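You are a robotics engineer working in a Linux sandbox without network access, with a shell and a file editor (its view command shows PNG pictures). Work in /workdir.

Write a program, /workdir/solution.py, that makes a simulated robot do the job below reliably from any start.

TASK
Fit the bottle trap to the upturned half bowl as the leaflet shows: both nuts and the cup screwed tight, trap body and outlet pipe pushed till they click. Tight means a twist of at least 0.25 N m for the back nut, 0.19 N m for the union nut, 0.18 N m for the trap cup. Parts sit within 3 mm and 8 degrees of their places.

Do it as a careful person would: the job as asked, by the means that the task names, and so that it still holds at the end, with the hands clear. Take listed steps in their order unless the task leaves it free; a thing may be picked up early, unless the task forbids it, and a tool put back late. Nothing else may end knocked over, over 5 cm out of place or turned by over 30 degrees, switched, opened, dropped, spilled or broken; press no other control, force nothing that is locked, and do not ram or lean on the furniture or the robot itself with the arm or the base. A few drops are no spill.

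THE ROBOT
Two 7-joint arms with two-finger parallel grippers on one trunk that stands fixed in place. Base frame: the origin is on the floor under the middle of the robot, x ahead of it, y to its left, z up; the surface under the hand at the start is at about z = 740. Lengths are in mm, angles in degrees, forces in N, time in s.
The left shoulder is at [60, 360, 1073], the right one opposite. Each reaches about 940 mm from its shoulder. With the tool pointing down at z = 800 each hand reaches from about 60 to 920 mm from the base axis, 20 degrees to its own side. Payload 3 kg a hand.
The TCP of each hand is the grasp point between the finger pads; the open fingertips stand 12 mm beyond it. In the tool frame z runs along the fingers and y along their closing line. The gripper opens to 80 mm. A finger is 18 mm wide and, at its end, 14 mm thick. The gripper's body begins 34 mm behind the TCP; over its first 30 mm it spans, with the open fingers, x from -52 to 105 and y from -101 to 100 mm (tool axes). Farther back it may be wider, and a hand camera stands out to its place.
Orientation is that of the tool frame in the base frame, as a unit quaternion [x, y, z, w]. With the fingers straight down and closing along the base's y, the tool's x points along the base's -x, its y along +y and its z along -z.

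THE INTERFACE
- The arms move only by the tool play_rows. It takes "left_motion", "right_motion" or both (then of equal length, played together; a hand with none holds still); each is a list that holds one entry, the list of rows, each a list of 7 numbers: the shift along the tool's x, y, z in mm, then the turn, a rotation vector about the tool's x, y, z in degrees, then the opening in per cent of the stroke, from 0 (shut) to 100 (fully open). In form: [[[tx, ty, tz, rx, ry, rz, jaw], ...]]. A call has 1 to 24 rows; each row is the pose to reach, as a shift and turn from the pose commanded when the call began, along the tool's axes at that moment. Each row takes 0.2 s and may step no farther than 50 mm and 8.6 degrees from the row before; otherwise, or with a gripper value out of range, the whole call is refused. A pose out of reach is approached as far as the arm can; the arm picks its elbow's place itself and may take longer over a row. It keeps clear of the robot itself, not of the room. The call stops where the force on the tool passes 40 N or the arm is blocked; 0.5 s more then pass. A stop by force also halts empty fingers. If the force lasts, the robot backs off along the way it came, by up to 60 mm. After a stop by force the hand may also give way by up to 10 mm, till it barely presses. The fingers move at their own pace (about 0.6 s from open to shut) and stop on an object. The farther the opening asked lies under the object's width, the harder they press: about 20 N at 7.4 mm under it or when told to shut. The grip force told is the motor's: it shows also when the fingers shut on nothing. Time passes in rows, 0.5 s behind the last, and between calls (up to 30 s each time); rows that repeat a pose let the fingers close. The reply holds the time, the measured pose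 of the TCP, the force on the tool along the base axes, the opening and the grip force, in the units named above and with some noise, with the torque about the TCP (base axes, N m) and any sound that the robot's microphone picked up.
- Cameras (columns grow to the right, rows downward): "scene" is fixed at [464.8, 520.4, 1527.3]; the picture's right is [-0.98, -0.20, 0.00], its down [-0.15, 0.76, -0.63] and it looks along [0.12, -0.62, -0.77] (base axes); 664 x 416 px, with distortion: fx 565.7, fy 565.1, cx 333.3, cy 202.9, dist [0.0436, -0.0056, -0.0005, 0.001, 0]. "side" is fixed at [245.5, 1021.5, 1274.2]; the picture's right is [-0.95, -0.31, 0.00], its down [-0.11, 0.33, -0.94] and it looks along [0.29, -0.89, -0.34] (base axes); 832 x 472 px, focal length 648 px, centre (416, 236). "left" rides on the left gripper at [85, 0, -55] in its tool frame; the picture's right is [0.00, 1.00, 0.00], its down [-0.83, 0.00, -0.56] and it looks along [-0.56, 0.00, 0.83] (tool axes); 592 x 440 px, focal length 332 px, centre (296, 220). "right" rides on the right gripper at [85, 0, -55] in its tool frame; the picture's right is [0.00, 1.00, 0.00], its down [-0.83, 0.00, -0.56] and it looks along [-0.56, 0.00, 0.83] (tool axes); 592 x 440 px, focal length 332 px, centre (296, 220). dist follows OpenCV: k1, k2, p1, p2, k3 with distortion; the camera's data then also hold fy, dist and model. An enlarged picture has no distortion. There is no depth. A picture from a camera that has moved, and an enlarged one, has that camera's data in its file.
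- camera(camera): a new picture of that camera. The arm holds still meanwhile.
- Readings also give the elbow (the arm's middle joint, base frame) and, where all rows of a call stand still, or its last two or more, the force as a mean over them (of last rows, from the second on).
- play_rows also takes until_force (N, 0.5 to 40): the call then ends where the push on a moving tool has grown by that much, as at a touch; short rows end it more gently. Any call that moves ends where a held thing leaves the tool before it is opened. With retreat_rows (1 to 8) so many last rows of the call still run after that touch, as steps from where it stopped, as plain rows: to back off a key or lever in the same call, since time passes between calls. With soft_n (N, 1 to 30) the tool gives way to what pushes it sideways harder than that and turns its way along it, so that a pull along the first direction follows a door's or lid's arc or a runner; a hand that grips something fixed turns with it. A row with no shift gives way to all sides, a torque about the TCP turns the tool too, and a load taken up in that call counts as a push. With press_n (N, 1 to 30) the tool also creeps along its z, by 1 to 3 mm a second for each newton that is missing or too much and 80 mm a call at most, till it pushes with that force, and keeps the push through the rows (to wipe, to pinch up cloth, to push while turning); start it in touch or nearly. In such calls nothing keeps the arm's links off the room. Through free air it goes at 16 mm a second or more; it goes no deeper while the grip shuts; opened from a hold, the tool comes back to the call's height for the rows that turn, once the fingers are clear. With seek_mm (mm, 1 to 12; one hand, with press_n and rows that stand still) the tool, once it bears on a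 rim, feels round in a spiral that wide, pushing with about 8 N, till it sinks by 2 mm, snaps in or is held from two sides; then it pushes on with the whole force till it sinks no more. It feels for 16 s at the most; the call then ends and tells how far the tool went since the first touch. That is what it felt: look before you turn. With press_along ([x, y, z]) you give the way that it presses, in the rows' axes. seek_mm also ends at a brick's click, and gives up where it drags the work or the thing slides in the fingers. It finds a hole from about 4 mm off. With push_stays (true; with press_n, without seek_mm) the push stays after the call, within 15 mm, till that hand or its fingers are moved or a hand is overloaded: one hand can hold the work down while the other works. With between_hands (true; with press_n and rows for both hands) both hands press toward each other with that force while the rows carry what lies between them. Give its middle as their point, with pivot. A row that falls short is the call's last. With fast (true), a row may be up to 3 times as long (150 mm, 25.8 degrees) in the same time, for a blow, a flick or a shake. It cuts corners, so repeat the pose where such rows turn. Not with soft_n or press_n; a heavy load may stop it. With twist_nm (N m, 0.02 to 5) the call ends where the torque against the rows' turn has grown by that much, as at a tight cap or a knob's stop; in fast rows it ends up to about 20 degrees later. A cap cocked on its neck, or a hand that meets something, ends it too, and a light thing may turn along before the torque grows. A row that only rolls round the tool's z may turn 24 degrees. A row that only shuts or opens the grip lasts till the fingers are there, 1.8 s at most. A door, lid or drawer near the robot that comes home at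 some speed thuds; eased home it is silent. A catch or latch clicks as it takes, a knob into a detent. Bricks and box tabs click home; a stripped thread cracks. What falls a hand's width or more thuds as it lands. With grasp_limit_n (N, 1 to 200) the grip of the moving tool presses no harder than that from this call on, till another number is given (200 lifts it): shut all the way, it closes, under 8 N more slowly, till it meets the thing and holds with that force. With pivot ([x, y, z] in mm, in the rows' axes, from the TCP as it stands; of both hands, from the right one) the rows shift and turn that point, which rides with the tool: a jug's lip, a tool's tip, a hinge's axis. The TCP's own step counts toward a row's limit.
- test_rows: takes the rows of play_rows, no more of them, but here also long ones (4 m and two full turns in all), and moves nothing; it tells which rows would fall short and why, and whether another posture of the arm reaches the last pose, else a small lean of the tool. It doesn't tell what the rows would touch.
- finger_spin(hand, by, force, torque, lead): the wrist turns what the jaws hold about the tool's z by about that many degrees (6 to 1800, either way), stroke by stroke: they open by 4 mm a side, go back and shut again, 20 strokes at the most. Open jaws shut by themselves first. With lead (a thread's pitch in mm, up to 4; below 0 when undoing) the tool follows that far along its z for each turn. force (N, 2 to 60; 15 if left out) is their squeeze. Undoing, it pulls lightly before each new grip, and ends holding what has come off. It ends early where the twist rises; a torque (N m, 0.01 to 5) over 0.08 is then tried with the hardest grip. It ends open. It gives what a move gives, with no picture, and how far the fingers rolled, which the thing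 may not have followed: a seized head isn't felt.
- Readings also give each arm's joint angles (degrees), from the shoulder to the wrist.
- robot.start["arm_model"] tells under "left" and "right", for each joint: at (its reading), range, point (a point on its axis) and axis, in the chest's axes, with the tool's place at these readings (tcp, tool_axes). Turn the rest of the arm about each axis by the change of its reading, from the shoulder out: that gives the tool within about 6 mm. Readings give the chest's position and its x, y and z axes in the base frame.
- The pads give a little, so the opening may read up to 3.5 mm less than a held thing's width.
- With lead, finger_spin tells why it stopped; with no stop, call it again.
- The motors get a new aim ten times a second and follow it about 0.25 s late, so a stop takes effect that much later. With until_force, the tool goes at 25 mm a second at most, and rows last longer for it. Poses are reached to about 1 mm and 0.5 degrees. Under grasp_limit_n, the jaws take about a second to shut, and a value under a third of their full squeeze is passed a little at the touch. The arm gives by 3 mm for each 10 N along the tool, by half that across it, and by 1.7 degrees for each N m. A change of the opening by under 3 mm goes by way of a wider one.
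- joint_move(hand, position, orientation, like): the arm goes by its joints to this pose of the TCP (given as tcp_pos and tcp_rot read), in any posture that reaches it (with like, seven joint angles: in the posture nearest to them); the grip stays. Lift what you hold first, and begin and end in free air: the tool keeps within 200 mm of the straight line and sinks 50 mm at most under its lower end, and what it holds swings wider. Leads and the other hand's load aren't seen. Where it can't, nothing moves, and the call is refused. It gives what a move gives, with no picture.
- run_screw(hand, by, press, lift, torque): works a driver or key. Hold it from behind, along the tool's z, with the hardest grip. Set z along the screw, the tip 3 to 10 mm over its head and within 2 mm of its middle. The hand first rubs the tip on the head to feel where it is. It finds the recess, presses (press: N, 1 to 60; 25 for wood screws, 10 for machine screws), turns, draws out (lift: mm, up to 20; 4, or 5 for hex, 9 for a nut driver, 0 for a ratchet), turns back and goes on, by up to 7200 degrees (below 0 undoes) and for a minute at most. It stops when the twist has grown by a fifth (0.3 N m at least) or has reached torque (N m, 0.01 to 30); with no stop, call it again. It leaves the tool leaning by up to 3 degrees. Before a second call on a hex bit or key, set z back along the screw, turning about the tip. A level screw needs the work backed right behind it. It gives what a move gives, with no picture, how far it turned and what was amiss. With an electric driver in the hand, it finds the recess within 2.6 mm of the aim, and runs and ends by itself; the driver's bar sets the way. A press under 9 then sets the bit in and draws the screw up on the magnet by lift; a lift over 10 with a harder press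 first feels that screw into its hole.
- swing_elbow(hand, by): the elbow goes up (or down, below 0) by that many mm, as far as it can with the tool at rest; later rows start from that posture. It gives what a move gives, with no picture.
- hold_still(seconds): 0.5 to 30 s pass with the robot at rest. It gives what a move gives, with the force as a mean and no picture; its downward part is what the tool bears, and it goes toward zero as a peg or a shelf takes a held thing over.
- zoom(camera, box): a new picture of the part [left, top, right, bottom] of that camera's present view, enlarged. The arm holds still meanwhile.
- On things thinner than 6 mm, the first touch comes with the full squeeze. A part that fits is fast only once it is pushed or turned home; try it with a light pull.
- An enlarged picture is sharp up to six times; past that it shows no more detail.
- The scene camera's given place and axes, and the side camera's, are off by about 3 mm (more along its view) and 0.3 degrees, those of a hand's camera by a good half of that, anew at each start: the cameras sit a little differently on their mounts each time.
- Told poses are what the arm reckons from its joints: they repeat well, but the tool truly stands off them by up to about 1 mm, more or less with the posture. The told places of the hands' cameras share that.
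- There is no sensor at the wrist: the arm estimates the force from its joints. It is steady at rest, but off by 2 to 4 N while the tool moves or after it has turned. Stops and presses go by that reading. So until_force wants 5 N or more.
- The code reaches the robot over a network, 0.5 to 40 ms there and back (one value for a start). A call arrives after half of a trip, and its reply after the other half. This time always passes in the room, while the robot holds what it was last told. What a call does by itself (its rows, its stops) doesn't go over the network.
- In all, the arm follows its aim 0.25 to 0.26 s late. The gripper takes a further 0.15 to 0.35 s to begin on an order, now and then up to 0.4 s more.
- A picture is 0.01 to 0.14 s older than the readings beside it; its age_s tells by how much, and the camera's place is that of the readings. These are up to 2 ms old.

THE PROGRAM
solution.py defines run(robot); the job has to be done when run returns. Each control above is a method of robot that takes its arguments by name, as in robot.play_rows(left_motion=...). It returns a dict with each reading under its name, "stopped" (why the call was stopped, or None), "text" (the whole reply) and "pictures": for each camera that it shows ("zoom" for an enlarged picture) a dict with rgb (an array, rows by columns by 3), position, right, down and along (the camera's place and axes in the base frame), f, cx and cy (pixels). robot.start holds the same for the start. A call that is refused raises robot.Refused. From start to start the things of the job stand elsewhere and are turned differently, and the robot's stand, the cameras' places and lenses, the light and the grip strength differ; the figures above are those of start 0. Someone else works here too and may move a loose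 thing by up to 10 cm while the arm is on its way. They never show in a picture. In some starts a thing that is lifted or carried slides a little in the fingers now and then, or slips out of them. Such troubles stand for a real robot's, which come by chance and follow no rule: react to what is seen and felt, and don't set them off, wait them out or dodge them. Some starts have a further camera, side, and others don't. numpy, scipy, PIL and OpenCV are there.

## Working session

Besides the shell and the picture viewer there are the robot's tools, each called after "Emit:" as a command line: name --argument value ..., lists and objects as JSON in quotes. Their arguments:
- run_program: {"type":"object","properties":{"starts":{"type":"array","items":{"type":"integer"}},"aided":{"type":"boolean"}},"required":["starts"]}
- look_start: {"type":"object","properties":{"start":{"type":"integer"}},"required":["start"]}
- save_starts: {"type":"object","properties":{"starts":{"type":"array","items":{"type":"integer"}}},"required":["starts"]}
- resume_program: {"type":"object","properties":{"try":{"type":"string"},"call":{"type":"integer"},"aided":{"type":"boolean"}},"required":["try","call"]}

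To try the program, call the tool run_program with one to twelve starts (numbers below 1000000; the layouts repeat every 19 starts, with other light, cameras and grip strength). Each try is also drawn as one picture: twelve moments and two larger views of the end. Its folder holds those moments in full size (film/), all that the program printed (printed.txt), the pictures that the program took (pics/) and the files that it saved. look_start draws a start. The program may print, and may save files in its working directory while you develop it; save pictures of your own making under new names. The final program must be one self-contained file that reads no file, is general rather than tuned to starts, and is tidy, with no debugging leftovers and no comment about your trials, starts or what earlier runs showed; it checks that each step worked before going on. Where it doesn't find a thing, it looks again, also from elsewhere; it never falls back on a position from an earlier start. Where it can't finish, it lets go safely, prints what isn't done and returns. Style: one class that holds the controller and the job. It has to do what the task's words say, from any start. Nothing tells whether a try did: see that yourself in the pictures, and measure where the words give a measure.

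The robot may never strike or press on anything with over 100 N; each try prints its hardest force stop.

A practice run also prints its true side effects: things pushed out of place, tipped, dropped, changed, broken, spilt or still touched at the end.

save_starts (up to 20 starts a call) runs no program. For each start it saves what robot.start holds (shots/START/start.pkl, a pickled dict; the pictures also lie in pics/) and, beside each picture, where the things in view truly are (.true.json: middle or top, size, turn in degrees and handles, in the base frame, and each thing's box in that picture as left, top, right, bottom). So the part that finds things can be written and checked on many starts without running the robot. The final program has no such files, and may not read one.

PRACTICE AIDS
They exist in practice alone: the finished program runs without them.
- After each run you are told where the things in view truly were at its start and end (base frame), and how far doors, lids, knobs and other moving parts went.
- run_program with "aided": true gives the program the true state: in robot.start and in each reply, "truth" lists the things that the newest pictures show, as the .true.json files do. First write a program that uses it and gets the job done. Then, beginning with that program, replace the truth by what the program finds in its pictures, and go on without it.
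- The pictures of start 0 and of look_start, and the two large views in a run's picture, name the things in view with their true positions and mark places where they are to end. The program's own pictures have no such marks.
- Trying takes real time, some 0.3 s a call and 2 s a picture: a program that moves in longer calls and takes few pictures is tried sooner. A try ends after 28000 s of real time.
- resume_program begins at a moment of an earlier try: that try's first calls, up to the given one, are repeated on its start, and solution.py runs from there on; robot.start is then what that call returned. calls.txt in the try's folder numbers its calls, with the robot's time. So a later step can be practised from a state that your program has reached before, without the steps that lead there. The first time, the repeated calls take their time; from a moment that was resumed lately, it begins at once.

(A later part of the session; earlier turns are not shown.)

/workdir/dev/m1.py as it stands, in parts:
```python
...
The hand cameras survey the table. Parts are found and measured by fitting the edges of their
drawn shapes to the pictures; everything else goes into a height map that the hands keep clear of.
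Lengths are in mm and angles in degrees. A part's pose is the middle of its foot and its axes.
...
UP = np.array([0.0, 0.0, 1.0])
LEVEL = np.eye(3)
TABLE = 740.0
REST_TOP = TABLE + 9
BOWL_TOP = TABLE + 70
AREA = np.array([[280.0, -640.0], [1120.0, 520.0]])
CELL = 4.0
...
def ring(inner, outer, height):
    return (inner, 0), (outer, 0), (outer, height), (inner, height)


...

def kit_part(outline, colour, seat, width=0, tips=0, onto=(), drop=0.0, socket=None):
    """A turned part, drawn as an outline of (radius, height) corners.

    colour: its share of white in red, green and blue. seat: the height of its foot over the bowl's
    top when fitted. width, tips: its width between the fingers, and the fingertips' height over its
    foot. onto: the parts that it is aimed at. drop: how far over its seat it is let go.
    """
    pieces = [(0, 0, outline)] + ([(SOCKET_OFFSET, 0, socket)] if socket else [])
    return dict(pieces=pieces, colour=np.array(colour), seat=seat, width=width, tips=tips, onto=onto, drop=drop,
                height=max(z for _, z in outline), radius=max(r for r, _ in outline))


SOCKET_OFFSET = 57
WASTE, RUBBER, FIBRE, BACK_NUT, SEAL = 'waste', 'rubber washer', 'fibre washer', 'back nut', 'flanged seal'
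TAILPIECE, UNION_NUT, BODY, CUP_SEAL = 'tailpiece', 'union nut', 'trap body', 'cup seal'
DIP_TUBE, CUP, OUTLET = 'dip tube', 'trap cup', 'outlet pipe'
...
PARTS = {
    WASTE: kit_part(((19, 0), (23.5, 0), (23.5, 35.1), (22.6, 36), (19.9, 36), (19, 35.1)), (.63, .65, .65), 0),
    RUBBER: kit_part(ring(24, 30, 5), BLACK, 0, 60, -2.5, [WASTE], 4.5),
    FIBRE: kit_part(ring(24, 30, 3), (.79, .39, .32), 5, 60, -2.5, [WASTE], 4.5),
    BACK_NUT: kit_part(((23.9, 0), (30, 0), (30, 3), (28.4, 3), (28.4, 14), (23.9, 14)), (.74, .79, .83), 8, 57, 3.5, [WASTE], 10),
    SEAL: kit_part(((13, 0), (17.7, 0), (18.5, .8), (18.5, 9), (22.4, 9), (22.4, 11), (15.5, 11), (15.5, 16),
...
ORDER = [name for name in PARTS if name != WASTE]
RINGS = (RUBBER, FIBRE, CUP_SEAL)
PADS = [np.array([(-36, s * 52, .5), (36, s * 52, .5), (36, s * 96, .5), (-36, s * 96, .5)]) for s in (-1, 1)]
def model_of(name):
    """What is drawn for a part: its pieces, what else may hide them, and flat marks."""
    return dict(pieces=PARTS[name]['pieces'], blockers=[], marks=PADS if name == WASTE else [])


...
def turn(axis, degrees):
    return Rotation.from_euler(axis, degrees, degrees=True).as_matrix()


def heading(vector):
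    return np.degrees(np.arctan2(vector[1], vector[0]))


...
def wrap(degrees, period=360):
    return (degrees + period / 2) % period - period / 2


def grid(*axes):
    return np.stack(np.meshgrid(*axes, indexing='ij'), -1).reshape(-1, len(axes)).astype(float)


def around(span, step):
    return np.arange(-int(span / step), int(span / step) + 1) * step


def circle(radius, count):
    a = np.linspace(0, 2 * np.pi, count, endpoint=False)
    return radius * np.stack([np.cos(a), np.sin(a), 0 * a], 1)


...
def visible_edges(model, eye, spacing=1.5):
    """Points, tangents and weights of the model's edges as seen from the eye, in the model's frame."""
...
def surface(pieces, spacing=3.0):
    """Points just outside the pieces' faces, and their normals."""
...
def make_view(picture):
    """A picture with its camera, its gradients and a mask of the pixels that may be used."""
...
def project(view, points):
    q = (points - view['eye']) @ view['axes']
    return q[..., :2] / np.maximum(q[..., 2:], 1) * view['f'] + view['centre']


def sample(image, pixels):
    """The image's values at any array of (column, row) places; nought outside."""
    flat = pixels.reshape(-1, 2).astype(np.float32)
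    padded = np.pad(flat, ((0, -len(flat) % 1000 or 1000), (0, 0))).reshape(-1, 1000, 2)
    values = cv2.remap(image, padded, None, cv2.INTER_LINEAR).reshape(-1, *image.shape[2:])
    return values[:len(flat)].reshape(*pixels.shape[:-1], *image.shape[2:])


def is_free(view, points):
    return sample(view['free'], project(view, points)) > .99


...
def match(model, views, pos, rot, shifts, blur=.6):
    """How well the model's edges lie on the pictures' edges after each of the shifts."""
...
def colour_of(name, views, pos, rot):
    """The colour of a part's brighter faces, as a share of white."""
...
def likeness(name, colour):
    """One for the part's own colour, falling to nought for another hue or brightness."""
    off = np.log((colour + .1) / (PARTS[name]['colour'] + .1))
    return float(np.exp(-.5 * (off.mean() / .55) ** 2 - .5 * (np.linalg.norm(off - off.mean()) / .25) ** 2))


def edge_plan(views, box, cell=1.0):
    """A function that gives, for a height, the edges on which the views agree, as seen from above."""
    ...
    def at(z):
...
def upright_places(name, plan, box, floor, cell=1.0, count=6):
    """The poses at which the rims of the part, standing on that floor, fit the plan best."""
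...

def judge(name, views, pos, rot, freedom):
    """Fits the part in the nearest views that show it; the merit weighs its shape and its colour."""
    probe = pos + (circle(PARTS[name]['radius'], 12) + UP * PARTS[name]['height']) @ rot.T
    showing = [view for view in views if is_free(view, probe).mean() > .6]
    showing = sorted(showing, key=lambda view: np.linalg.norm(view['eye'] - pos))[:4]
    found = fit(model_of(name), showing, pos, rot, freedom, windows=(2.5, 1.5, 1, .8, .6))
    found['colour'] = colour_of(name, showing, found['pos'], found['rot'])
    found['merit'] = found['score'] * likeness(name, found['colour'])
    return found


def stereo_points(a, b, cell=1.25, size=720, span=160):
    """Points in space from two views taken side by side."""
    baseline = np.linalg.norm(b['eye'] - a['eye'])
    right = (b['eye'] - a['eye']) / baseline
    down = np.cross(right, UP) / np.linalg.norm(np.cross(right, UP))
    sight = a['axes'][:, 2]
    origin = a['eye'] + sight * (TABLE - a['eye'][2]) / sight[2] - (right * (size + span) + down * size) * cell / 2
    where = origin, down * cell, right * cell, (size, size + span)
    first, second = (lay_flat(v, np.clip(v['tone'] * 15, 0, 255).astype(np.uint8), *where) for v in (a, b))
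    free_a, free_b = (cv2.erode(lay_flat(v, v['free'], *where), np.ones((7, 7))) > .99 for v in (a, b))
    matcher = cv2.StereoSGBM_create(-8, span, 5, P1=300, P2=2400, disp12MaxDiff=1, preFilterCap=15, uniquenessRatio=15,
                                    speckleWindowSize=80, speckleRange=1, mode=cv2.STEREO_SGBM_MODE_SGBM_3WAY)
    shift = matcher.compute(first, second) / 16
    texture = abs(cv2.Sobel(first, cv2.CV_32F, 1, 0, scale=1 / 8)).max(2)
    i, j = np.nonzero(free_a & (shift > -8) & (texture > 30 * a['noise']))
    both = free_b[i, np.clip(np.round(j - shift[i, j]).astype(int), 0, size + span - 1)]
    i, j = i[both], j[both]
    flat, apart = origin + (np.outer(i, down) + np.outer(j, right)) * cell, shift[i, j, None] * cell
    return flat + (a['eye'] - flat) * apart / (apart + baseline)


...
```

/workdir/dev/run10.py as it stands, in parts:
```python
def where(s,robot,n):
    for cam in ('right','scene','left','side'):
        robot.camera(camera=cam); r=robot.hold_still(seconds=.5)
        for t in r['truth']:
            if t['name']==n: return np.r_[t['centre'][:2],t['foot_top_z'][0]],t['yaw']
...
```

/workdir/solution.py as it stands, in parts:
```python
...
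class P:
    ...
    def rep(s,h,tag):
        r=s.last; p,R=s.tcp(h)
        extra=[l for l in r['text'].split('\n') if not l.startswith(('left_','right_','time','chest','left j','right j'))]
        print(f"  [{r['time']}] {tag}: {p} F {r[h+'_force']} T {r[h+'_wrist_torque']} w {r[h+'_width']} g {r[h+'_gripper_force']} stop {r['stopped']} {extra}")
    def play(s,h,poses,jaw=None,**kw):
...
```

```bash
cd /workdir && python - <<'E'
s=open('dev/m1.py').read()
old=s[s.index("def judge"):s.index("def stereo_points")]
new='''def judge(name, views, pos, rot, freedom):
    """Fits the part in the nearest views that show it; the score also weighs its colour."""
    probe = pos + (circle(PARTS[name]['radius'], 12) + UP * PARTS[name]['height']) @ rot.T
    showing = [view for view in views if is_free(view, probe).mean() > .6]
    showing = sorted(showing, key=lambda view: np.linalg.norm(view['eye'] - pos))[:4]
    found = fit(model_of(name), showing, pos, rot, freedom, windows=(2.5, 1.5, 1, .8, .6))
    found['score'] *= likeness(name, colour_of(name, showing, found['pos'], found['rot']))
    return found


def standing(name, views, plan, box, floors, cell=1.0):
    """The places where the part may be standing upright, each with its merit, the best first."""
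    places = []
    for floor in floors:
        for pos, rot, rims in upright_places(name, plan, box, floor, cell):
            found = judge(name, views, pos, rot, [3, 3, 1.5 * cell, 0, 0, 3 * (name in (WASTE, BODY))])
            places.append((found['score'] * rims, np.r_[found['pos'][:2], floor], found['rot']))
    return sorted(places, key=lambda place: -place[0])


def rest_heading(plan, box, pos):
    """The way that the rest's rails run under a ring."""
    spots = grid(around(20, 1), around(20, 1))
    spots = spots[np.linalg.norm(spots, axis=1) < 20] + pos[:2] - box[0]
    return heading(sample(plan(REST_TOP - 1), spots[:, ::-1]).sum(0)) / 2 + 90


'''
s=s.replace(old,new)
s=s.replace("tips=0, onto=(), drop","tips=0, onto=None, drop").replace("onto: the parts that it is aimed at","onto: the part that it is aimed at")
for n in("WASTE","SEAL","TAILPIECE","BODY"): s=s.replace(f", [{n}]",f", {n}")
s=s.replace("133, 32, 50, BODY","133, 32, 55, BODY")
open('dev/m1.py','w').write(s)
E
cat > dev/m2.py <<'E'

def map_cells(points):
    cells = ((points[..., :2] - AREA[0]) / CELL).astype(int)
    return tuple(np.moveaxis(np.clip(cells, 0, ((AREA[1] - AREA[0]) / CELL).astype(int) - 1), -1, 0))


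def widened(heights, margin):
    """The height map grown sideways and upward by the margin."""
    reach = np.hypot(*np.meshgrid(*[around(margin, CELL)] * 2))
    return cv2.dilate(heights, (reach <= margin).astype(np.uint8)) + margin


def bowl_heights(pos, rot):
    """The height map of the bowl alone."""
    cells = np.moveaxis(np.indices(((AREA[1] - AREA[0]) / CELL).astype(int)), 0, -1)
    local = (AREA[0] + (cells + .5) * CELL - pos[:2]) @ rot[:2, :2]
    out = np.linalg.norm(np.maximum(abs(local) - [36, 86], 0), axis=-1)
    return np.interp(out, [30, 43, 52, 53], [BOWL_TOP + 1, TABLE + 9, TABLE + 3, 0]).astype(np.float32)


# ---------------------------------------------------------------- the hands

SIDES = {'left': 1, 'right': -1}
LENS = np.array([85.0, 0.0, -55.0])
FINGERTIP = 12
HAND_BOXES = [((-20, 20), (-102, 102), (-50, -34)), ((-30, 30), (-103, 103), (-105, -50)),
              ((-53, -28), (-42, 42), (-95, -55)), ((72, 114), (-16, 16), (-85, -49)),
              ((28, 80), (-10, 10), (-100, -68)), ((-48, 48), (-90, 48), (-200, -105))]


def tool(yaw, lean=0.0):
    """The tool's axes: the fingers point down, and the camera's side is raised by the lean."""
    return turn('z', yaw) @ turn('y', lean) @ np.diag([-1.0, 1.0, -1.0])


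def finger_boxes(opening):
    half = opening / 2
    return [box for s in (-1, 1) for box in (((-10, 10), (s * (half - .5), s * (half + 15)), (-9, FINGERTIP + .5)),
                                             ((-12, 12), (s * (half + 6), s * (half + 28)), (-36, -8)))]


@functools.lru_cache(maxsize=None)
def hand_points(opening):
    """Points on the outside of the hand, in the tool's frame."""
    points = []
    for box in HAND_BOXES + finger_boxes(opening):
        full = grid(*[np.linspace(a, b, int(abs(b - a) / 6) + 2) for a, b in box])
        points.append(full[((full == full.min(0)) | (full == full.max(0))).any(1)])
    return np.concatenate(points)


def shoulder(hand):
    return np.array([60.0, 360.0 * SIDES[hand], 1073.0])


def middle_yaw(hand, pos):
    """The yaw at which the wrist's last joint is in the middle of its range."""
    return heading(pos - shoulder(hand)) - 45 * SIDES[hand]


def ease(hand, pos, yaw, lean):
    """What the arm has to spare at a pose, in mm of reach or degrees of the wrist, whichever is less."""
    axis = tool(yaw, lean)[:, 2]
    wrist = pos - 207 * axis - shoulder(hand)
    stretch = np.hypot(np.linalg.norm(np.cross(wrist, axis)) - 88, wrist @ axis)
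    return min(705 - stretch, 155 - abs(wrap(yaw - middle_yaw(hand, pos))))


def strain(spare):
    """The cost of a pose with so much to spare."""
    return max(0, 30 - spare) + 1000 * (spare < 0)


def steps_between(a, b, step=42.0):
    """Poses (position, yaw, lean) from a to b that the arm may take in one row each."""
    count = int(max(np.linalg.norm(b[0] - a[0]) / step, np.hypot(b[1] - a[1], b[2] - a[2]) / 7.2)) + 1
    return [tuple(x + (y - x) * k / count for x, y in zip(a, b)) for k in range(1, count + 1)]


# ---------------------------------------------------------------- the job

THREADS = {
    BACK_NUT: dict(tight=.25, start=17, degrees=1450, lean=0, hold=16.5, short=0),
    UNION_NUT: dict(tight=.19, start=31, degrees=1200, lean=60, hold=15, short=3),
    CUP: dict(tight=.18, start=148, degrees=1000, lean=0, hold=36, short=0),
}
CLICKING = (BODY, OUTLET)


class TrapFitter:
    """Controls the two arms, one at a time, and does the job.

    A step that goes wrong raises RuntimeError; a part that is not where it should be raises LookupError.
    """

    def __init__(self, robot):
        self.robot = robot
        self.reading = robot.start
        self.hand = 'right'
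        self.jaw = dict.fromkeys(SIDES, 100.0)
        self.mount = {hand: np.zeros(6) for hand in SIDES}
        self.white = {}
        self.clicked = False
        self.ground = np.zeros(((AREA[1] - AREA[0]) / CELL).astype(int), np.float32)
        self.bowl = None
        self.loose = {}
        self.fitted = {WASTE: 0.0}
        self.held = None
        self.done = []

    # ---- moving

    def read(self, what):
        return np.array(self.reading[f'{self.hand}_{what}'], float)

    def tcp(self):
        return self.read('tcp_pos'), Rotation.from_quat(self.read('tcp_rot')).as_matrix()

    def within_wrist(self, pos, yaw, lean):
        """The same pose, with the yaw counted so that going there doesn't wind the wrist past its stop."""
        middle = middle_yaw(self.hand, pos)
        return pos, middle + wrap(yaw - middle), lean

    def pose(self):
        pos, axes = self.tcp()
        return self.within_wrist(pos, heading(axes[:, 1]) - 90, heading([-axes[2, 2], axes[2, 0]]))

    def rows(self, poses):
        pos, axes = self.tcp()
        return [[*map(float, axes.T @ (p - pos)),
                 *map(float, Rotation.from_matrix(axes.T @ tool(yaw, lean)).as_rotvec(degrees=True)),
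                 self.jaw[self.hand]] for p, yaw, lean in poses]

    def send(self, rows, **options):
        """Plays the rows and tells whether they were stopped. Notes clicks and a part that slips out."""
        self.reading = self.robot.play_rows(**{f'{self.hand}_motion': [rows]}, **options)
        self.clicked |= any(word in self.reading['text'].partition('heard')[2] for word in ('snap', 'click'))
        if self.held and (self.read('gripper_force') < 3 or self.read('width') < self.held['width'] - 8):
            name, pos, _ = self.held['name'], *self.held_pose()
            self.held, self.loose[name] = None, (np.r_[pos[:2], TABLE], LEVEL)
            raise LookupError(f'the {name} slipped out of the fingers')
        return bool(self.reading['stopped'])

    def play(self, poses, **options):
        return any(self.send(self.rows(poses[k:k + 24]), **options) for k in range(0, len(poses), 24))

    def move(self, pos, yaw, lean, step=42.0, rest=0, **options):
        """Goes straight to a pose and tells whether the way was stopped."""
        goal = self.within_wrist(pos, yaw, lean)
        return self.play(steps_between(self.pose(), goal, step) + [goal] * rest, **options)

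    def miss(self, pos, yaw, lean):
        """How far the tool is from a pose, a degree counting as a millimetre."""
        here, axes = self.tcp()
        return max(np.linalg.norm(here - pos), np.degrees(Rotation.from_matrix(axes.T @ tool(yaw, lean)).magnitude()))

    def arrive(self, pos, yaw, lean, within=2.0):
        for _ in range(4):
            if self.miss(pos, yaw, lean) < within or self.move(pos, yaw, lean, rest=2):
                break
        if self.miss(pos, yaw, lean) > within + 1.5:
            raise RuntimeError(f'the {self.hand} hand did not get to {np.round(pos)}')

    def rise(self, by):
        pos, yaw, lean = self.pose()
        start = steps_between((pos, yaw, lean), (pos + UP * min(by, 16), yaw, lean), 8.5)
        self.play(start + steps_between(start[-1], (pos + UP * by, yaw, lean)))

    def route(self, start, goal):
        """The corners of a way from start to goal that passes over all that stands between."""
        points = hand_points(80)
        if self.held:
            points = np.vstack([points, surface(PARTS[self.held['name']]['pieces'], 6)[0] @ self.held['rot'].T
                                + self.held['pos']])
        heights = widened(np.maximum(self.obstacles(), TABLE + 85), 18)
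        poses = [start] + steps_between(start, goal, 30)
        needed = []
        for pos, yaw, lean in poses:
            offsets = points @ tool(yaw, lean).T
            needed.append((heights[map_cells(pos + offsets)] - offsets[:, 2]).max())
        needed = ndimage.maximum_filter1d(needed, 3)
        needed = np.minimum(np.maximum.accumulate(needed), np.maximum.accumulate(needed[::-1])[::-1])
        return [(np.r_[pos[:2], max(pos[2], z)], yaw, lean) for (pos, yaw, lean), z in zip(poses, needed)] + [goal]

    def travel(self, pos, yaw, lean):
        """Goes to a pose over whatever is in the way and comes to rest there."""
        here, goal = self.pose(), self.within_wrist(pos, yaw, lean)
        corners, poses = self.route(here, goal), []
        for k, (a, b) in enumerate(zip([here] + corners, corners)):
            if np.linalg.norm(b[0] - a[0]) > .5 or abs(b[1] - a[1]) + abs(b[2] - a[2]) > .5:
                upright = k in (0, len(corners) - 1)
                poses += [a] * (upright and k > 0) + steps_between(a, b, 47) + [b] * (k == 0)
        if self.play(poses + [goal] * 2):
            raise RuntimeError(f'the {self.hand} hand was stopped on its way')
        self.arrive(*goal)

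    def reaches(self, *poses):
        """Asks the robot whether the hand can go through these poses."""
        corners = [self.pose()]
        for pose in poses:
            steps = steps_between(corners[-1], self.within_wrist(*pose), 400)
            corners += steps[::-12][::-1]
        return 'fall short' not in self.robot.test_rows(**{f'{self.hand}_motion': [self.rows(corners[1:])]})['text']

    def set_jaws(self, opening):
        self.jaw[self.hand] = float(min(100, opening / .8))
        self.send([[0, 0, 0, 0, 0, 0, self.jaw[self.hand]]] * 3)

    def park(self):
        self.travel(np.array([330.0, 520.0 * SIDES[self.hand], 1100.0]), 0, 0)

    def use(self, hand):
        if hand != self.hand:
            self.park()
            self.hand = hand

    # ---- what stands where

    def stack_model(self, only=None):
        """The waste with all that is fitted to it; with only, just that part counts and the rest may hide it."""
        pieces = {name: [(x0, z0 + height, outline) for x0, z0, outline in PARTS[name]['pieces']]
                  for name, height in self.fitted.items()}
        return dict(pieces=[p for name in pieces if only in (None, name) for p in pieces[name]],
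                    blockers=[p for name in pieces if only not in (None, name) for p in pieces[name]], marks=[])

    def stack_top(self):
        return self.bowl[0] + UP * max(height + PARTS[name]['height'] for name, height in self.fitted.items())

    def seat(self, name):
        """Where the part's foot belongs."""
        return self.bowl[0] + self.bowl[1] @ [SOCKET_OFFSET * (name == OUTLET), 0, PARTS[name]['seat']]

    def held_pose(self):
        pos, axes = self.tcp()
        return pos + axes @ self.held['pos'], axes @ self.held['rot']

    def obstacles(self, without=None):
        """The height map of the room, the bowl with its stack, and the loose parts."""
        heights = self.ground.copy()
        things = [(PARTS[name]['pieces'], *pose) for name, pose in self.loose.items() if name != without]
        if self.bowl:
            heights = np.maximum(heights, bowl_heights(*self.bowl))
            things.append((self.stack_model()['pieces'], *self.bowl))
        for pieces, pos, rot in things:
            points = pos + surface(pieces)[0] @ rot.T
            np.maximum.at(heights, map_cells(points), points[:, 2].astype(np.float32))
        return heights

    # ---- looking

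    def camera_at(self, pos, axes):
        """An empty view of the hand's camera, for working out what it would see from a pose of the tool."""
        start = self.robot.start
        view = make_view(dict(start['pictures'][self.hand], rgb=np.zeros_like(start['pictures'][self.hand]['rgb'])))
        in_tool = Rotation.from_quat(start[f'{self.hand}_tcp_rot']).as_matrix().T @ view['axes']
        return dict(view, eye=pos + axes @ LENS, axes=axes @ in_tool)

    def mask_hand(self, view, pos, axes, held=True):
        """Takes the pixels out of use that show the fingers or the part in them."""
        for box in finger_boxes(self.read('width')):
            corners = np.clip(project(view, pos + grid(*box) @ axes.T), -9000, 9000).astype(np.int32)
            cv2.fillConvexPoly(view['free'], cv2.convexHull(corners), 0)
        if held and self.held:
            points = surface(PARTS[self.held['name']]['pieces'], 2)[0] @ self.held['rot'].T + self.held['pos']
            points = pos + points @ axes.T
            sizes = 2 * view['f'] / np.linalg.norm(points - view['eye'], axis=1)
            for pixel, size in zip(np.clip(project(view, points), -9000, 9000).astype(int).tolist(), sizes):
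                cv2.circle(view['free'], pixel, int(size), 0, -1)
        return view

    def mounted(self, view):
        """The view with the camera where calibration has found it to be."""
        (eye, axes), mount = view['told'], self.mount[view['hand']]
        return dict(view, eye=eye + axes @ mount[:3], axes=axes @ Rotation.from_rotvec(mount[3:], True).as_matrix(),
                    white=self.white.get(view['hand']))

    def look(self, points=None, margin=0.0, held=True):
        """A picture from the hand's camera, enlarged to the points and a margin round them if given."""
        pos, axes = self.tcp()
        if points is None:
            picture = self.robot.camera(camera=self.hand)['pictures'][self.hand]
        else:
            camera = self.camera_at(pos, axes)
            size = np.array(camera['free'].shape[::-1])
            pixels = project(camera, np.reshape(points, (-1, 1, 3)) + circle(margin, 12)).reshape(-1, 2)
            box = size * np.clip((np.ptp(pixels, axis=0) / size).max(), 1 / 6, 1)
            corner = np.clip((pixels.min(0) + pixels.max(0) - box) / 2, 0, size - box)
            picture = self.robot.zoom(camera=self.hand, box=[int(x) for x in (*corner, *(corner + box))])['pictures']['zoom']
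        view = make_view(picture)
        view = self.mounted(dict(view, hand=self.hand, told=(pos + axes @ LENS, view['axes'])))
        return self.mask_hand(view, pos, axes, held)

    def viewpoints(self, point, distance, ahead=0.0):
        """Poses in reach with the point that far beyond the TCP and that far toward the camera, by yaw."""
        poses = []
        for yaw in middle_yaw(self.hand, point) + around(130, 10):
            for lean in (0, 12, -12, 25, -25):
                pos = point - tool(yaw, lean) @ [ahead, 0, distance]
                if ease(self.hand, pos, yaw, lean) > 15:
                    poses.append((pos, yaw, lean))
                    break
        if not poses:
            raise RuntimeError(f'the {self.hand} hand cannot look at {np.round(point)}')
        return poses

    def go_to_see(self, point, distance, ahead=0.0, turned=0.0):
        """Brings the camera over a point, with a yaw that is turned from the present one by about that much."""
        yaw = self.pose()[1]
        self.travel(*min(self.viewpoints(point, distance, ahead),
                         key=lambda pose: abs(abs(pose[1] - yaw) - turned) + 3 * abs(pose[2])))

    @staticmethod
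    def locate(model, view, pos, rot, span, freedom):
        """Finds a model within span of where it is thought to stand."""
        shifts = grid(around(span, .6), around(span, .6), [0])
        return fit(model, [view], pos + shifts[match(model, [view], pos, rot, shifts).argmax()], rot, freedom)

    def take_survey(self):
        """Pictures of this hand's half of the table."""
        rows = [(380, 1000, 15), (480, 1000, 15), (580, 1000, 15), (680, 1000, 15), (765, 1028, -5)]
        inner, outer = {'left': (50, 230), 'right': (-150, -350)}[self.hand]
        lift = max(0, self.stack_top()[2] - 960) if self.bowl else 0
        self.jaw[self.hand], views = 100.0, []
        for y, (x, z, lean) in [(inner, row) for row in rows] + [(outer, row) for row in rows[::-1]]:
            if ease(self.hand, np.array([x, y, z + lift]), 0, lean) > 0:
                self.travel(np.array([x, y, z + lift], float), 0, lean)
                views.append(self.look())
        pixels = np.concatenate([view['rgb'][::4, ::4].reshape(-1, 3) for view in views])
        self.white.setdefault(self.hand, np.percentile(pixels, 90, axis=0))
        return [self.mounted(view) for view in views]

    def set_bowl(self, pos, rot):
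        """Notes the bowl's pose, with its x along the short side that the outlet is to face."""
        facing = heading(self.bowl[1][:, 0]) if self.bowl else -90
        self.bowl = np.r_[pos[:2], BOWL_TOP], turn('z', facing + wrap(heading(rot[:, 0]) - facing, 180))

    def calibrate(self):
        """Finds how the hand's camera really sits, from views of the waste from all round."""
        model, height, sights = self.stack_model(), PARTS[WASTE]['height'], []
        settings = [(45, 0), (105, -30), (45, 45), (105, 30), (45, -15), (80, 45)]
        for k, (distance, ahead) in enumerate(settings):
            poses = self.viewpoints(self.stack_top(), distance, ahead)
            self.travel(*poses[round(k * (len(poses) - 1) / (len(settings) - 1))])
            view = self.look([self.bowl[0], self.stack_top()], 42)
            found = self.locate(model, view, *self.bowl, 13, [6, 6, 6, 0, 0, 0])
            if found['score'] > .45:
                sights.append((*view['told'], view['axes'].T @ (found['pos'] + UP * height - view['eye'])))
        if len(sights) < 4:
            raise RuntimeError(f'the {self.hand} camera did not make out the waste')

        def errors(x):
            out = [x[:3] / 2.5, x[3:6] / .2, [(x[8] - BOWL_TOP - height) / .4, x[9] / .01]]
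            for eye, axes, seen in sights:
                ray = axes @ Rotation.from_rotvec(x[3:6], True).apply(seen) * (1 + x[9])
                gap = eye + axes @ x[:3] + ray - x[6:9]
                out.append((gap - .75 * ray * (gap @ ray) / (ray @ ray)) / .15)
            return np.concatenate(out)

        best = least_squares(errors, np.r_[np.zeros(6), self.stack_top(), 0], loss='soft_l1').x
        self.mount[self.hand] = best[:6]
        self.set_bowl(best[6:9], self.bowl[1])

    def survey(self):
        """Finds the bowl, calibrates both cameras, finds the parts and maps the rest of the table."""
        views, bowls = [], []
        for hand in SIDES:
            self.use(hand)
            own = self.take_survey()
            bowls += standing(WASTE, own, edge_plan(own, AREA, 2.0), AREA, [BOWL_TOP], 2.0)
            views += own
        merit, *bowl = max(bowls, key=lambda place: place[0])
        if merit < .04:
            raise RuntimeError('the bowl was not found')
        self.set_bowl(*bowl)
        for hand in reversed(SIDES):
            self.use(hand)
            self.calibrate()
        views = [self.mounted(view) for view in views]
        self.note_places(ORDER, views, AREA, lambda name: [REST_TOP if name in RINGS else TABLE])
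        heights, known = height_map(views), self.obstacles()
        self.ground = np.where((heights < TABLE + 8) | (widened(known, 9) > TABLE), 0, heights).astype(np.float32)

    def note_places(self, names, views, box, floors):
        """Notes where the named parts stand in the views, the surest first and never two in one place."""
        plan = edge_plan(views, box)
        places = [(name, *place) for name in names for place in standing(name, views, plan, box, floors(name))]
        for name in names:
            self.loose.pop(name, None)
        for name, merit, pos, rot in sorted(places, key=lambda place: -place[1]):
            taken = [p + r @ [x0, 0, 0] for other, (p, r) in self.loose.items() for x0, _, _ in PARTS[other]['pieces']]
            taken += [self.bowl[0] + self.bowl[1] @ [x0, 0, 0] for x0, _, _ in self.stack_model()['pieces']]
            if merit > .14 and name not in self.loose and all(np.linalg.norm((pos - p)[:2]) > 28 for p in taken):
                self.loose[name] = pos, turn('z', rest_heading(plan, box, pos)) if pos[2] == REST_TOP else rot

    def search(self, name):
        """Looks for a part round where it last was, then over the whole table."""
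        def floors(_):
            return [TABLE, BOWL_TOP] + [REST_TOP] * (name in RINGS)

        if name in self.loose:
            middle, views = np.r_[self.loose.pop(name)[0][:2], TABLE], []
            self.use(max(SIDES, key=lambda hand: (hand == self.hand) * 100 - np.linalg.norm(middle - shoulder(hand))))
            self.jaw[self.hand] = 100.0
            inward = turn('z', heading(shoulder(self.hand) - middle))
            for offset in ((0, 70, 0), (90, 50, 0), (90, -50, 0), (0, -70, 0)):
                self.go_to_see(middle + inward @ offset, 230, -30)
                views.append(self.look())
            self.note_places([name], views, middle[:2] + [[-190, -190], [190, 190]], floors)
        if name not in self.loose:
            views = self.take_survey()
            self.use(next(hand for hand in SIDES if hand != self.hand))
            self.note_places([name], views + self.take_survey(), AREA, floors)
        if name not in self.loose:
            raise RuntimeError(f'the {name} was not found')

    def measure_bowl(self):
        """Measures the bowl's place and heading by its pads, from well above."""
        self.go_to_see(self.stack_top(), 110, 50)
        view, model = self.look(), dict(self.stack_model(), marks=PADS)
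        shifts = grid(around(15, 1.5), around(15, 1.5), [0])
        turns = [turn('z', a) @ self.bowl[1] for a in around(30, 2)]
        scores = np.array([match(model, [view], self.bowl[0], rot, shifts, 1.2) for rot in turns])
        k, i = np.unravel_index(scores.argmax(), scores.shape)
        found = fit(model, [view], self.bowl[0] + shifts[i], turns[k], [3, 3, .3, 0, 0, 3])
        if found['score'] < .4:
            raise RuntimeError('the bowl is not where it was')
        self.set_bowl(found['pos'], found['rot'])

    def measure_stack(self, view):
        """Measures where the stack stands, and which way it faces once the trap body is on."""
        found = self.locate(self.stack_model(), view, *self.bowl, 8, [3, 3, .3, 0, 0, 4 * (BODY in self.fitted)])
        if found['score'] > .4:
            self.set_bowl(found['pos'], found['rot'])
        return found['score'] > .4

    def measure_held(self):
        """Measures how the part sits in the fingers, where it may have slid or tipped."""
        name, (tcp, axes), (pos, rot) = self.held['name'], self.tcp(), self.held_pose()
        model = model_of(name)
        middles = [pos + rot @ [x0, 0, z] for x0, _, _ in model['pieces'] for z in (0, PARTS[name]['height'])]
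        view = self.look(middles, PARTS[name]['radius'] + 10, held=False)
        found = fit(model, [view], pos, rot, [1, .1, 1, .3, 1.5, 1 * (name == BODY)], axes)
        shifts, tried = grid(around(9, .75), [0], around(9, .75)) @ axes.T, []
        for angle in around(24, 3) if found['score'] < .6 else ():
            tip = Rotation.from_rotvec(axes[:, 1] * angle, True).as_matrix()
            start = tcp + tip @ (pos - tcp)
            scores = match(model, [view], start, tip @ rot, shifts)
            tried.append((scores.max(), start + shifts[scores.argmax()], tip @ rot))
        for _, *start in sorted(tried, key=lambda t: -t[0])[:3]:
            other = fit(model, [view], *start, [2, .2, 2, 1, 4, 2 * (name == BODY)], axes)
            found = other if other['score'] > found['score'] + .08 else found
        if found['score'] > .4:
            self.held.update(pos=axes.T @ (found['pos'] - tcp), rot=axes.T @ found['rot'])

    # ---- taking a part

    @staticmethod
    def grip_point(name, pos, yaw, lean):
        """Where the TCP goes to take the part that stands at pos."""
        part, axes = PARTS[name], tool(yaw, lean)
        lowest = REST_TOP - 4 if pos[2] == REST_TOP else pos[2] + .3
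        tips = max(pos[2] + part['tips'], lowest + 9 * abs(axes[2, 0]))
        touch = np.clip(pos[2] + part['height'] - tips, 0, 2 * FINGERTIP) / 2
        return np.r_[pos[:2], tips + touch] - axes[:, 2] * (FINGERTIP + touch / axes[2, 2])

    def placings(self, name, hand, offset, lean, yaws):
        """The (strain, yaw) pairs for bringing a part to its seat; offset is its foot in the tool's frame."""
        seat = self.seat(name)
        over = np.r_[seat[:2], self.stack_top()[2] + 25]
        if name == OUTLET:
            yaws = [yaw for yaw in yaws if abs(wrap(yaw - heading(self.bowl[1][:, 0]), 180)) < 30]
        return [(strain(min(ease(hand, p - tool(yaw, lean) @ offset, yaw, lean) for p in (seat, over))), yaw)
                for yaw in yaws]

    def grasps(self, name):
        """The ways to take a part and bring it to its seat, the roomiest and easiest first."""
        pos, rot = self.loose[name]
        turns = np.arange(-180, 180, 10.0)
        heights = self.obstacles(without=name)
        if pos[2] == REST_TOP:
            turns = [a for a in turns if abs(wrap(a, 180)) < 35 or abs(a) == 90]
            heights[heights < REST_TOP + 9] = 0
        elif name == BODY:
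            turns = [a for a in np.arange(-180, 180, 5.0) if abs(wrap(a, 180)) <= 25]
        heights[heights < pos[2] + 4] = 0
        margins = (2, 5, 9, 13, 17, 21)
        maps, points, ways = [widened(heights, m) for m in margins], hand_points(PARTS[name]['width'] + 12), []
        for lean, a in itertools.product((0, 10, 20, 30, -10, -20), turns):
            yaw = heading(rot[:, 0]) + a
            tcp = self.grip_point(name, pos, yaw, lean)
            spots = tcp + points @ tool(yaw, lean).T
            room = max([0] + [m for m, grown in zip(margins, maps) if (spots[:, 2] > grown[map_cells(spots)]).all()])
            cost = .8 * abs(lean) + 3 * (21 - room) + 100 * (room < 9) + 300 * (room < 5) + 500 * (room < 2)
            cost += .4 * abs(wrap(a, 180)) * (name == BODY) + 10 * (pos[2] == REST_TOP and abs(a) != 90)
            ends = [heading(self.bowl[1][:, 0]) + a] if name == BODY else np.arange(-180, 180, 15.0)
            for hand in SIDES:
                taking = strain(min(ease(hand, tcp + UP * up, yaw, lean) for up in (0, 110)))
                if taking < 1000:
                    placing, end = min(self.placings(name, hand, tool(yaw, lean).T @ (pos - tcp), lean, ends))
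                    ways.append((cost + taking + placing + 8 * (hand != self.hand) + .02 * abs(
                        wrap(yaw - middle_yaw(hand, tcp))), hand, yaw, lean))
        return sorted(way for way in ways if way[0] < 1000)

    def pick(self, name):
        part = PARTS[name]
        pos, rot = self.loose[name]
        for _, hand, yaw, lean in self.grasps(name)[:8]:
            self.use(hand)
            tcp = self.grip_point(name, pos, yaw, lean)
            over = np.r_[tcp[:2], max(pos[2] + part['height'] + 50, TABLE + 115)]
            if self.reaches((over, yaw, lean), (tcp, yaw, lean)):
                break
        else:
            raise RuntimeError(f'no hand can get at the {name}')
        self.jaw[hand] = min(100.0, (part['width'] + 12) / .8)
        self.travel(over, yaw, lean)
        model = model_of(name)
        middles = [pos + rot @ [x0, 0, z] for x0, _, _ in model['pieces'] for z in (0, part['height'])]
        view = self.look(middles, part['radius'] + 10)
        found = self.locate(model, view, pos, rot, 6, [3, 3, .3, 0, 0, 4 * (name == BODY)])
        if found['score'] * likeness(name, colour_of(name, [view], found['pos'], found['rot'])) < .35:
            raise LookupError(f'the {name} is no longer where it was')
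        yaw += wrap(heading(found['rot'][:, 0]) - heading(rot[:, 0]))
        pos, rot = self.loose[name] = np.r_[found['pos'][:2], pos[2]], found['rot']
        tcp = self.grip_point(name, pos, yaw, lean)
        self.arrive(np.r_[tcp[:2], pos[2] + part['height'] + FINGERTIP + 6], yaw, lean, .4)
        if self.lower(tcp, yaw, lean) > 3:
            self.rise(60)
            raise LookupError(f'the fingers met something on their way to the {name}')
        self.set_jaws(0)
        if abs(self.read('width') + 1 - part['width']) > 4:
            self.set_jaws(part['width'] + 12)
            self.rise(60)
            raise LookupError(f'the fingers did not get hold of the {name}')
        tcp, axes = self.tcp()
        del self.loose[name]
        self.held = dict(name=name, pos=axes.T @ (pos - tcp) * [1, 0, 1], rot=axes.T @ rot, width=self.read('width'),
                         origin=(pos, rot))
        self.rise(30)

    # ---- fitting a part

    def lower(self, pos, yaw, lean, step=5.0):
        """Goes down to a pose, feeling for a touch, and tells how far over it the tool has stayed."""
        stop = np.inf
        for _ in range(6):
            stopped = self.move(pos, yaw, lean, step, rest=1, until_force=7)
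            short = self.read('tcp_pos')[2] - pos[2]
            if not stopped or short < .7 or abs(short - stop) < .8:
                break
            stop = short
        return short

    def upright_turn(self, name):
        """The yaw and lean at which the held part stands as it is to be fitted."""
        axis = self.held['rot'][:, 2]
        lean = heading([-axis[2], axis[0]])
        if name == BODY:
            return heading(self.bowl[1][:, 0]) - heading(tool(0, lean) @ self.held['rot'][:, 0]), lean
        yaw = self.pose()[1]
        ways = self.placings(name, self.hand, self.held['pos'], lean, yaw + around(180, 10))
        return min(ways, key=lambda way: way[0] + .05 * abs(self.within_wrist(self.seat(name), way[1], 0)[1] - yaw))[1], lean

    def aim(self, name):
        """Measures the held part and the mouth that it goes to; gives the pose at which the part is seated."""
        yaw, lean = self.upright_turn(name)
        axes, onto = tool(yaw, lean), PARTS[name]['onto']
        mouth = np.r_[self.seat(name)[:2], BOWL_TOP + self.fitted[onto] + PARTS[onto]['height']]
        over = np.r_[mouth[:2], self.stack_top()[2] + 20] - axes @ self.held['pos']

        def cost(offset):
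            pos = over + turn('z', yaw) @ offset
            view = self.mask_hand(self.camera_at(pos, axes), pos, axes)
            return (strain(ease(self.hand, pos, yaw, lean)) + np.linalg.norm(offset) / 8
                    - 100 * is_free(view, mouth + circle(26, 36)).mean())

        self.travel(over + turn('z', yaw) @ min(grid([0, 25, 45], [-60, 0, 60], [0]), key=cost), yaw, lean)
        self.measure_held()
        view = self.look([mouth, mouth - 25 * UP, np.r_[self.bowl[0][:2], mouth[2]]], 38)
        if not self.measure_stack(view):
            raise RuntimeError('the stack is not where it was')
        model = self.stack_model(only=onto)
        if onto == BODY:
            own = model['pieces'].pop(name == OUTLET)
            model = dict(model, pieces=[own], blockers=model['blockers'] + model['pieces'])
        found = self.locate(model, view, *self.bowl, 1.5, [1, 1, .3, 0, 0, 0])
        shift = (found['pos'] - self.bowl[0]) * [1, 1, 0] * (found['score'] > .4)
        yaw, lean = self.upright_turn(name)
        return self.seat(name) + shift - tool(yaw, lean) @ self.held['pos'], yaw, lean, mouth[2] - self.seat(name)[2]

    def insert(self, name):
        """Lowers the held part to where it is let go, and tells whether it got there."""
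        seated, yaw, lean, depth = self.aim(name)
        clear = self.stack_top()[2] - self.seat(name)[2] + 20
        self.arrive(seated + UP * clear, yaw, lean)
        self.arrive(seated + UP * (depth + 2.5), yaw, lean, .25)
        drop = PARTS[name]['drop']
        if name == UNION_NUT:
            palm = 34 / np.cos(np.radians(lean)) - 20 * abs(np.tan(np.radians(lean)))
            drop = max(drop - 8, self.stack_top()[2] + 3 - palm - seated[2])
        self.clicked = False
        short = self.lower(seated + UP * max(drop, depth - 4), yaw, lean, 1.5)
        if short < 1.5 and drop < depth - 4:
            short = self.lower(seated + UP * drop, yaw, lean, 4)
        short = self.read('tcp_pos')[2] - seated[2] - drop
        if name in CLICKING and short < depth - 3:
            for force in (10, 18, 26):
                if not self.clicked:
                    self.press(force)
            if self.clicked:
                return True
        elif short < 2:
            return True
        self.rise(seated[2] + clear - self.read('tcp_pos')[2])
        return False

    def press(self, force, **options):
        down = [float(x) for x in -self.tcp()[1][2]]
        self.send([[0, 0, 0, 0, 0, 0, self.jaw[self.hand]]] * 8, press_n=force, press_along=down, **options)

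    def let_go(self):
        width, self.held = self.held['width'], None
        self.set_jaws(width + 11)

    def put(self, name):
        if not any(self.insert(name) for _ in range(4)):
            raise RuntimeError(f'the {name} would not go on')
        self.let_go()
        self.fitted[name] = THREADS[name]['start'] if name in THREADS else PARTS[name]['seat']
        self.rise(self.stack_top()[2] + 30 - self.read('tcp_pos')[2])

    def height_over_seat(self, name):
        """Looks how far over its expected height a fitted part sits; None if it isn't seen on the stack."""
        part = PARTS[name]
        for turned in (0, 100, 100):
            foot = np.r_[self.seat(name)[:2], BOWL_TOP + self.fitted[name]]
            self.go_to_see(np.r_[foot[:2], self.stack_top()[2]], 55, 5, turned)
            view = self.look([foot + UP * max(0, part['height'] - 45), foot + UP * (part['height'] + 15),
                              self.stack_top(), self.stack_top() + self.bowl[1][:, 0] * 45 * (name == BODY)], 40)
            self.measure_stack(view)
            model, shifts = self.stack_model(only=name), grid(around(1, 1), around(1, 1), np.arange(-8, 30, .6))
            start = self.bowl[0] + shifts[match(model, [view], *self.bowl, shifts).argmax()]
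            found = fit(model, [view], start, self.bowl[1], [.5, .5, 3, 0, 0, 0])
            if found['score'] > .45:
                return found['pos'][2] - BOWL_TOP
        return None

    # ---- screwing

    def wrench_pose(self, name, yaw, back=0.0):
        thread = THREADS[name]
        middle = self.bowl[0] + UP * (self.fitted[name] + thread['hold'])
        return middle - tool(yaw, thread['lean'])[:, 2] * (thread['short'] + back), yaw, thread['lean']

    def wrench_range(self, name, hand):
        """The highest and the lowest yaw of this hand's strokes."""
        middle, sideways = middle_yaw(hand, self.bowl[0]), THREADS[name]['lean'] > 0
        yaws = middle - SIDES[hand] * np.arange(25, 121, 5) if sideways else middle + around(80, 5)
        yaws = [yaw for yaw in yaws if ease(hand, *self.wrench_pose(name, yaw)) > 10]
        return (max(yaws), min(yaws)) if yaws else (0, 0)

    def swing(self, name, yaw, **options):
        """Takes the hand round the stack to a yaw."""
        here = self.pose()
        steps = steps_between((here[0], here[1], 0), (here[0], yaw, 0))
        return self.play([self.wrench_pose(name, step[1]) for step in steps + steps[-1:]], **options)

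    def stroke(self, name, start, degrees):
        """Takes hold at a yaw and turns clockwise; gives how far it turned, and the twist that it let go of."""
        self.swing(name, start)
        self.arrive(*self.wrench_pose(name, start), .8)
        self.set_jaws(0)
        if abs(self.read('width') + 1 - PARTS[name]['width']) > 5:
            self.set_jaws(80)
            raise RuntimeError(f'the fingers did not get hold of the {name}')
        guard = dict(twist_nm=.3) if degrees > 40 else {}
        self.swing(name, start - degrees, press_n=8, press_along=[float(x) for x in -self.tcp()[1][2]], **guard)
        turned, twist = start - self.pose()[1], self.read('wrist_torque')[2]
        self.set_jaws(PARTS[name]['width'] + 11)
        return turned, twist - self.read('wrist_torque')[2]

    def screw(self, name):
        """Runs a nut or the cup down its thread and tightens it."""
        thread, seat = THREADS[name], PARTS[name]['seat']
        hand = max(SIDES, key=lambda h: np.ptp(self.wrench_range(name, h)) + 15 * (h == self.hand))
        if hand != self.hand:
            self.use(hand)
            self.height_over_seat(name)
        first, last = self.wrench_range(name, hand)
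        entry, back = (first + last) / 2, 70 * (thread['lean'] > 0)
        self.jaw[hand] = (PARTS[name]['width'] + 11) / .8
        self.travel(*self.wrench_pose(name, entry, back))
        self.move(*self.wrench_pose(name, entry), step=15)
        total, tight = 0.0, False
        for _ in range(70):
            left = thread['degrees'] - total
            turned, twist = self.stroke(name, first, np.clip(left - 20, 20 + 20 * (left < -120), first - last))
            total += turned
            self.fitted[name] = np.interp(total, [0, thread['degrees']], [thread['start'], seat])
            if twist > thread['tight'] + .07:
                back_turned, undo = self.stroke(name, entry, -12)
                tight = self.stroke(name, entry, 24)[1] > thread['tight'] + .07 and -undo > .15
                if tight:
                    break
                total += self.stroke(name, entry, -20)[0]
        self.swing(name, entry)
        self.move(*self.wrench_pose(name, entry, back), step=15)
        self.fitted[name] = seat
        self.rise(self.stack_top()[2] + 40 - self.read('tcp_pos')[2])
        if not tight:
            raise RuntimeError(f'the {name} did not come tight')

    # ---- the steps

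    def fit_part(self, name):
        if name == BODY:
            self.measure_bowl()
        lost = name not in self.loose
        for _ in range(6):
            try:
                if lost:
                    self.search(name)
                self.pick(name)
                self.put(name)
                break
            except LookupError as trouble:
                print(f'{trouble}; looking for it')
                lost = True
        else:
            raise RuntimeError(f'the {name} could not be brought to its place')
        self.height_over_seat(name)
        if name in THREADS:
            self.screw(name)
            self.height_over_seat(name)

    def stand_down(self):
        self.park()

    def work(self):
        try:
            self.survey()
            for name in ORDER:
                self.fit_part(name)
                self.done.append(name)
        except (RuntimeError, LookupError, self.robot.Refused) as trouble:
            print(f'Stopped: {trouble}. Not done: {", ".join(name for name in ORDER if name not in self.done)}.')
        self.stand_down()


def run(robot):
    TrapFitter(robot).work()
E
cat > dev/debug.py <<'E'


# ======== DEBUG HOOKS
import pickle, time, traceback, sys
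from PIL import Image
np.set_printoptions(suppress=True, precision=2, linewidth=220)
_LOG = open('log.txt', 'w'); _S = {}; _N = [0, 0]
TN = {WASTE: 'upturned half bowl', TAILPIECE: 'flanged tailpiece'}
def log(*a):
    s = _S.get('s'); print(f"[{_N[1]} {s.reading['time'] if s else 0}]", *a, file=_LOG, flush=True)
def short(x):
    if isinstance(x, dict): return '{' + ' '.join(f'{k}={short(v)}' for k, v in x.items() if k in ('pos', 'score', 'seen', 'name')) + '}'
    if isinstance(x, np.ndarray): return str(x) if x.size < 10 and x.ndim == 1 else 'arr'
    if isinstance(x, (float, np.floating)): return f'{x:.2f}'
    if isinstance(x, (tuple, list)): return '(' + ' '.join(map(short, x[:6])) + ')'
    return str(x)
_TRUTH = {}
class _Robot:
    def __init__(s, r): s._r = r; s.start = r.start; s.Refused = r.Refused
    def __getattr__(s, k):
        f = getattr(s._r, k)
        def g(**kw):
            r = f(**kw); _N[1] += 1
            for t in r.get('truth', []) or []: _TRUTH[t['name']] = t
            if k == 'test_rows' and 'fall short' in r['text']: log('  test_rows', r['text'][:200])
            if k == 'play_rows':
                extra = [l for l in r['text'].split('\n') if not l.startswith(('left_', 'right_', 'time', 'chest', 'truth'))]
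                h = 'left' if 'left_motion' in kw else 'right'; opts = {a: b for a, b in kw.items() if 'motion' not in a and a != 'press_along'}
                if r['stopped'] or extra or opts: log('    call', opts, r[h + '_tcp_pos'], 'F', r[h + '_force'], 'T', r[h + '_wrist_torque'][2], 'w', r[h + '_width'], 'g', r[h + '_gripper_force'], 'q7', r[h + '_joint angles'][6], r['stopped'] or '', str(extra)[:200] if extra else '')
            return r
        return g
def true(*names):
    out = []
    for n in names:
        t = _TRUTH.get(TN.get(n, n))
        if t: out.append(f"{n}: {t['centre'][:2]} z{t['foot_top_z']} yaw {t['yaw']} tilt {t['tilt']}")
    return ' | '.join(out)
def hook(name, after=None):
    f = getattr(TrapFitter, name)
    def g(s, *a, **k):
        _S['s'] = s
        try: r = f(s, *a, **k)
        except Exception as e:
            log('!!', name, short(a), repr(e)); raise
        if after: after(s, a, r)
        else: log(name, short(a), '->', short(r))
        return r
    setattr(TrapFitter, name, g)
_fit = fit
def fit(model, views, pos, rot, freedom, *a, **k):
    r = _fit(model, views, pos, rot, freedom, *a, **k)
    if len(views) == 1 and 'windows' not in k:
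        who = sys._getframe(1).f_code.co_name
        if who == 'locate': who = sys._getframe(2).f_code.co_name
        v = views[0]; _N[0] += 1
        log(f'  fit{_N[0]} {who}', r['pos'], 'axis', np.degrees(r['rot'][:2, 2]), f"yaw {heading(r['rot'][:, 0]):.1f} score {r['score']:.2f} seen {r['seen']:.2f}")
        P, T, W = visible_edges(model, r['rot'].T @ (v['eye'] - r['pos'])); X = r['pos'] + P @ r['rot'].T
        im = (v['rgb'] * (.6 + .4 * v['free'][..., None])).astype(np.uint8)
        for (x, y), w in zip(project(v, X), W): cv2.circle(im, (int(np.clip(x, -99, 999) * 16), int(np.clip(y, -99, 999) * 16)), 14, (0, 255, 0) if w > .9 else (255, 255, 0), -1, cv2.LINE_AA, 4)
        Image.fromarray(im).rotate(180).save(f'fit_{_N[0]:03d}_{who}.jpg')
        pickle.dump(dict(model=model, view={k: v[k] for k in ('rgb', 'eye', 'axes', 'f', 'centre', 'white')} | dict(free=v['free'] > .99), pos=pos, rot=rot, freedom=freedom, out=r, extra=a), open(f'fit_{_N[0]:03d}.pkl', 'wb'))
    return r
_hm = height_map
def height_map(views):
    pickle.dump([{k: v[k] for k in ('rgb', 'eye', 'axes', 'f', 'centre', 'white', 'hand')} | dict(free=v['free'] > .99) for v in views], open('views.pkl', 'wb'))
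    return _hm(views)
def save_state(s, tag):
    pickle.dump({k: v for k, v in s.__dict__.items() if k not in ('robot', 'reading')}, open(f'state_{_N[1]}_{tag}.pkl'.replace(' ', '_'), 'wb'))
def _survey(s, a, r):
    save_state(s, 'survey')
    for n, (p, R) in s.loose.items(): log('  found', n, p, round(heading(R[:, 0]), 1), '|', true(n))
    log('  bowl', s.bowl[0], heading(s.bowl[1][:, 0]), true(WASTE), 'missing', [n for n in ORDER if n not in s.loose])
hook('survey', _survey)
hook('calibrate', lambda s, a, r: log('calibrate', s.hand, s.mount[s.hand], s.bowl[0]))
hook('grasps', lambda s, a, r: log('grasps', a[0], len(r), short(r[:2])))
hook('pick', lambda s, a, r: log('pick', a[0], s.hand, short(s.pose()), 'held', s.held['pos'], s.held['width'], true(a[0])))
hook('measure_held', lambda s, a, r: log('held', s.held['pos'], s.held['rot'][:, 2]))
hook('height_over_seat', lambda s, a, r: log('over seat', a[0], short(r), 'bowl', s.bowl[0], true(a[0], WASTE)))
hook('search', lambda s, a, r: log('search', a[0], short(s.loose[a[0]]), true(a[0])))
hook('fit_part', lambda s, a, r: (log('DONE', a[0], 'cpu', round(time.process_time())), save_state(s, a[0])))
def _stroke(s, a, r):
    if 'truth' in s.robot.start and (abs(a[2]) < 45 or r[1] > .15):
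        s.robot.camera(camera=s.hand); s.robot.hold_still(seconds=.5)
    log('stroke', short(a), '->', short(r), true(a[0], WASTE, *[BODY] * (a[0] == CUP)))
hook('stroke', _stroke)
for _n in ('lower', 'aim', 'insert', 'screw', 'measure_bowl', 'wrench_range'): hook(_n)
def run(robot):
    s = TrapFitter(_Robot(robot)); _S['s'] = s
    try:
        if 'RESUME' in globals():
            s.__dict__.update(pickle.loads(RESUME)); s.survey = lambda: None
            f = s.fit_part; done = list(s.fitted); s.fit_part = lambda n: None if n in done else f(n)
        s.work()
    except Exception:
        log(traceback.format_exc()); print(traceback.format_exc()[-600:])
    log('END', s.done)
    print('done', len(s.done), 'time', s.reading['time'])
E
cat > dev/build.sh <<'E'
#!/bin/bash
cd /workdir
cat dev/m1.py dev/m2.py > dev/main.py
if [ "$1" = final ]; then cp dev/main.py solution.py; else cat dev/main.py dev/debug.py > solution.py; fi
E
chmod +x dev/build.sh; dev/build.sh; python -c "
import sys; sys.path.insert(0,'dev'); import main" ; python -m pyflakes dev/main.py 2>/dev/null; wc -l dev/main.py
```

```text
1208 dev/main.py
```

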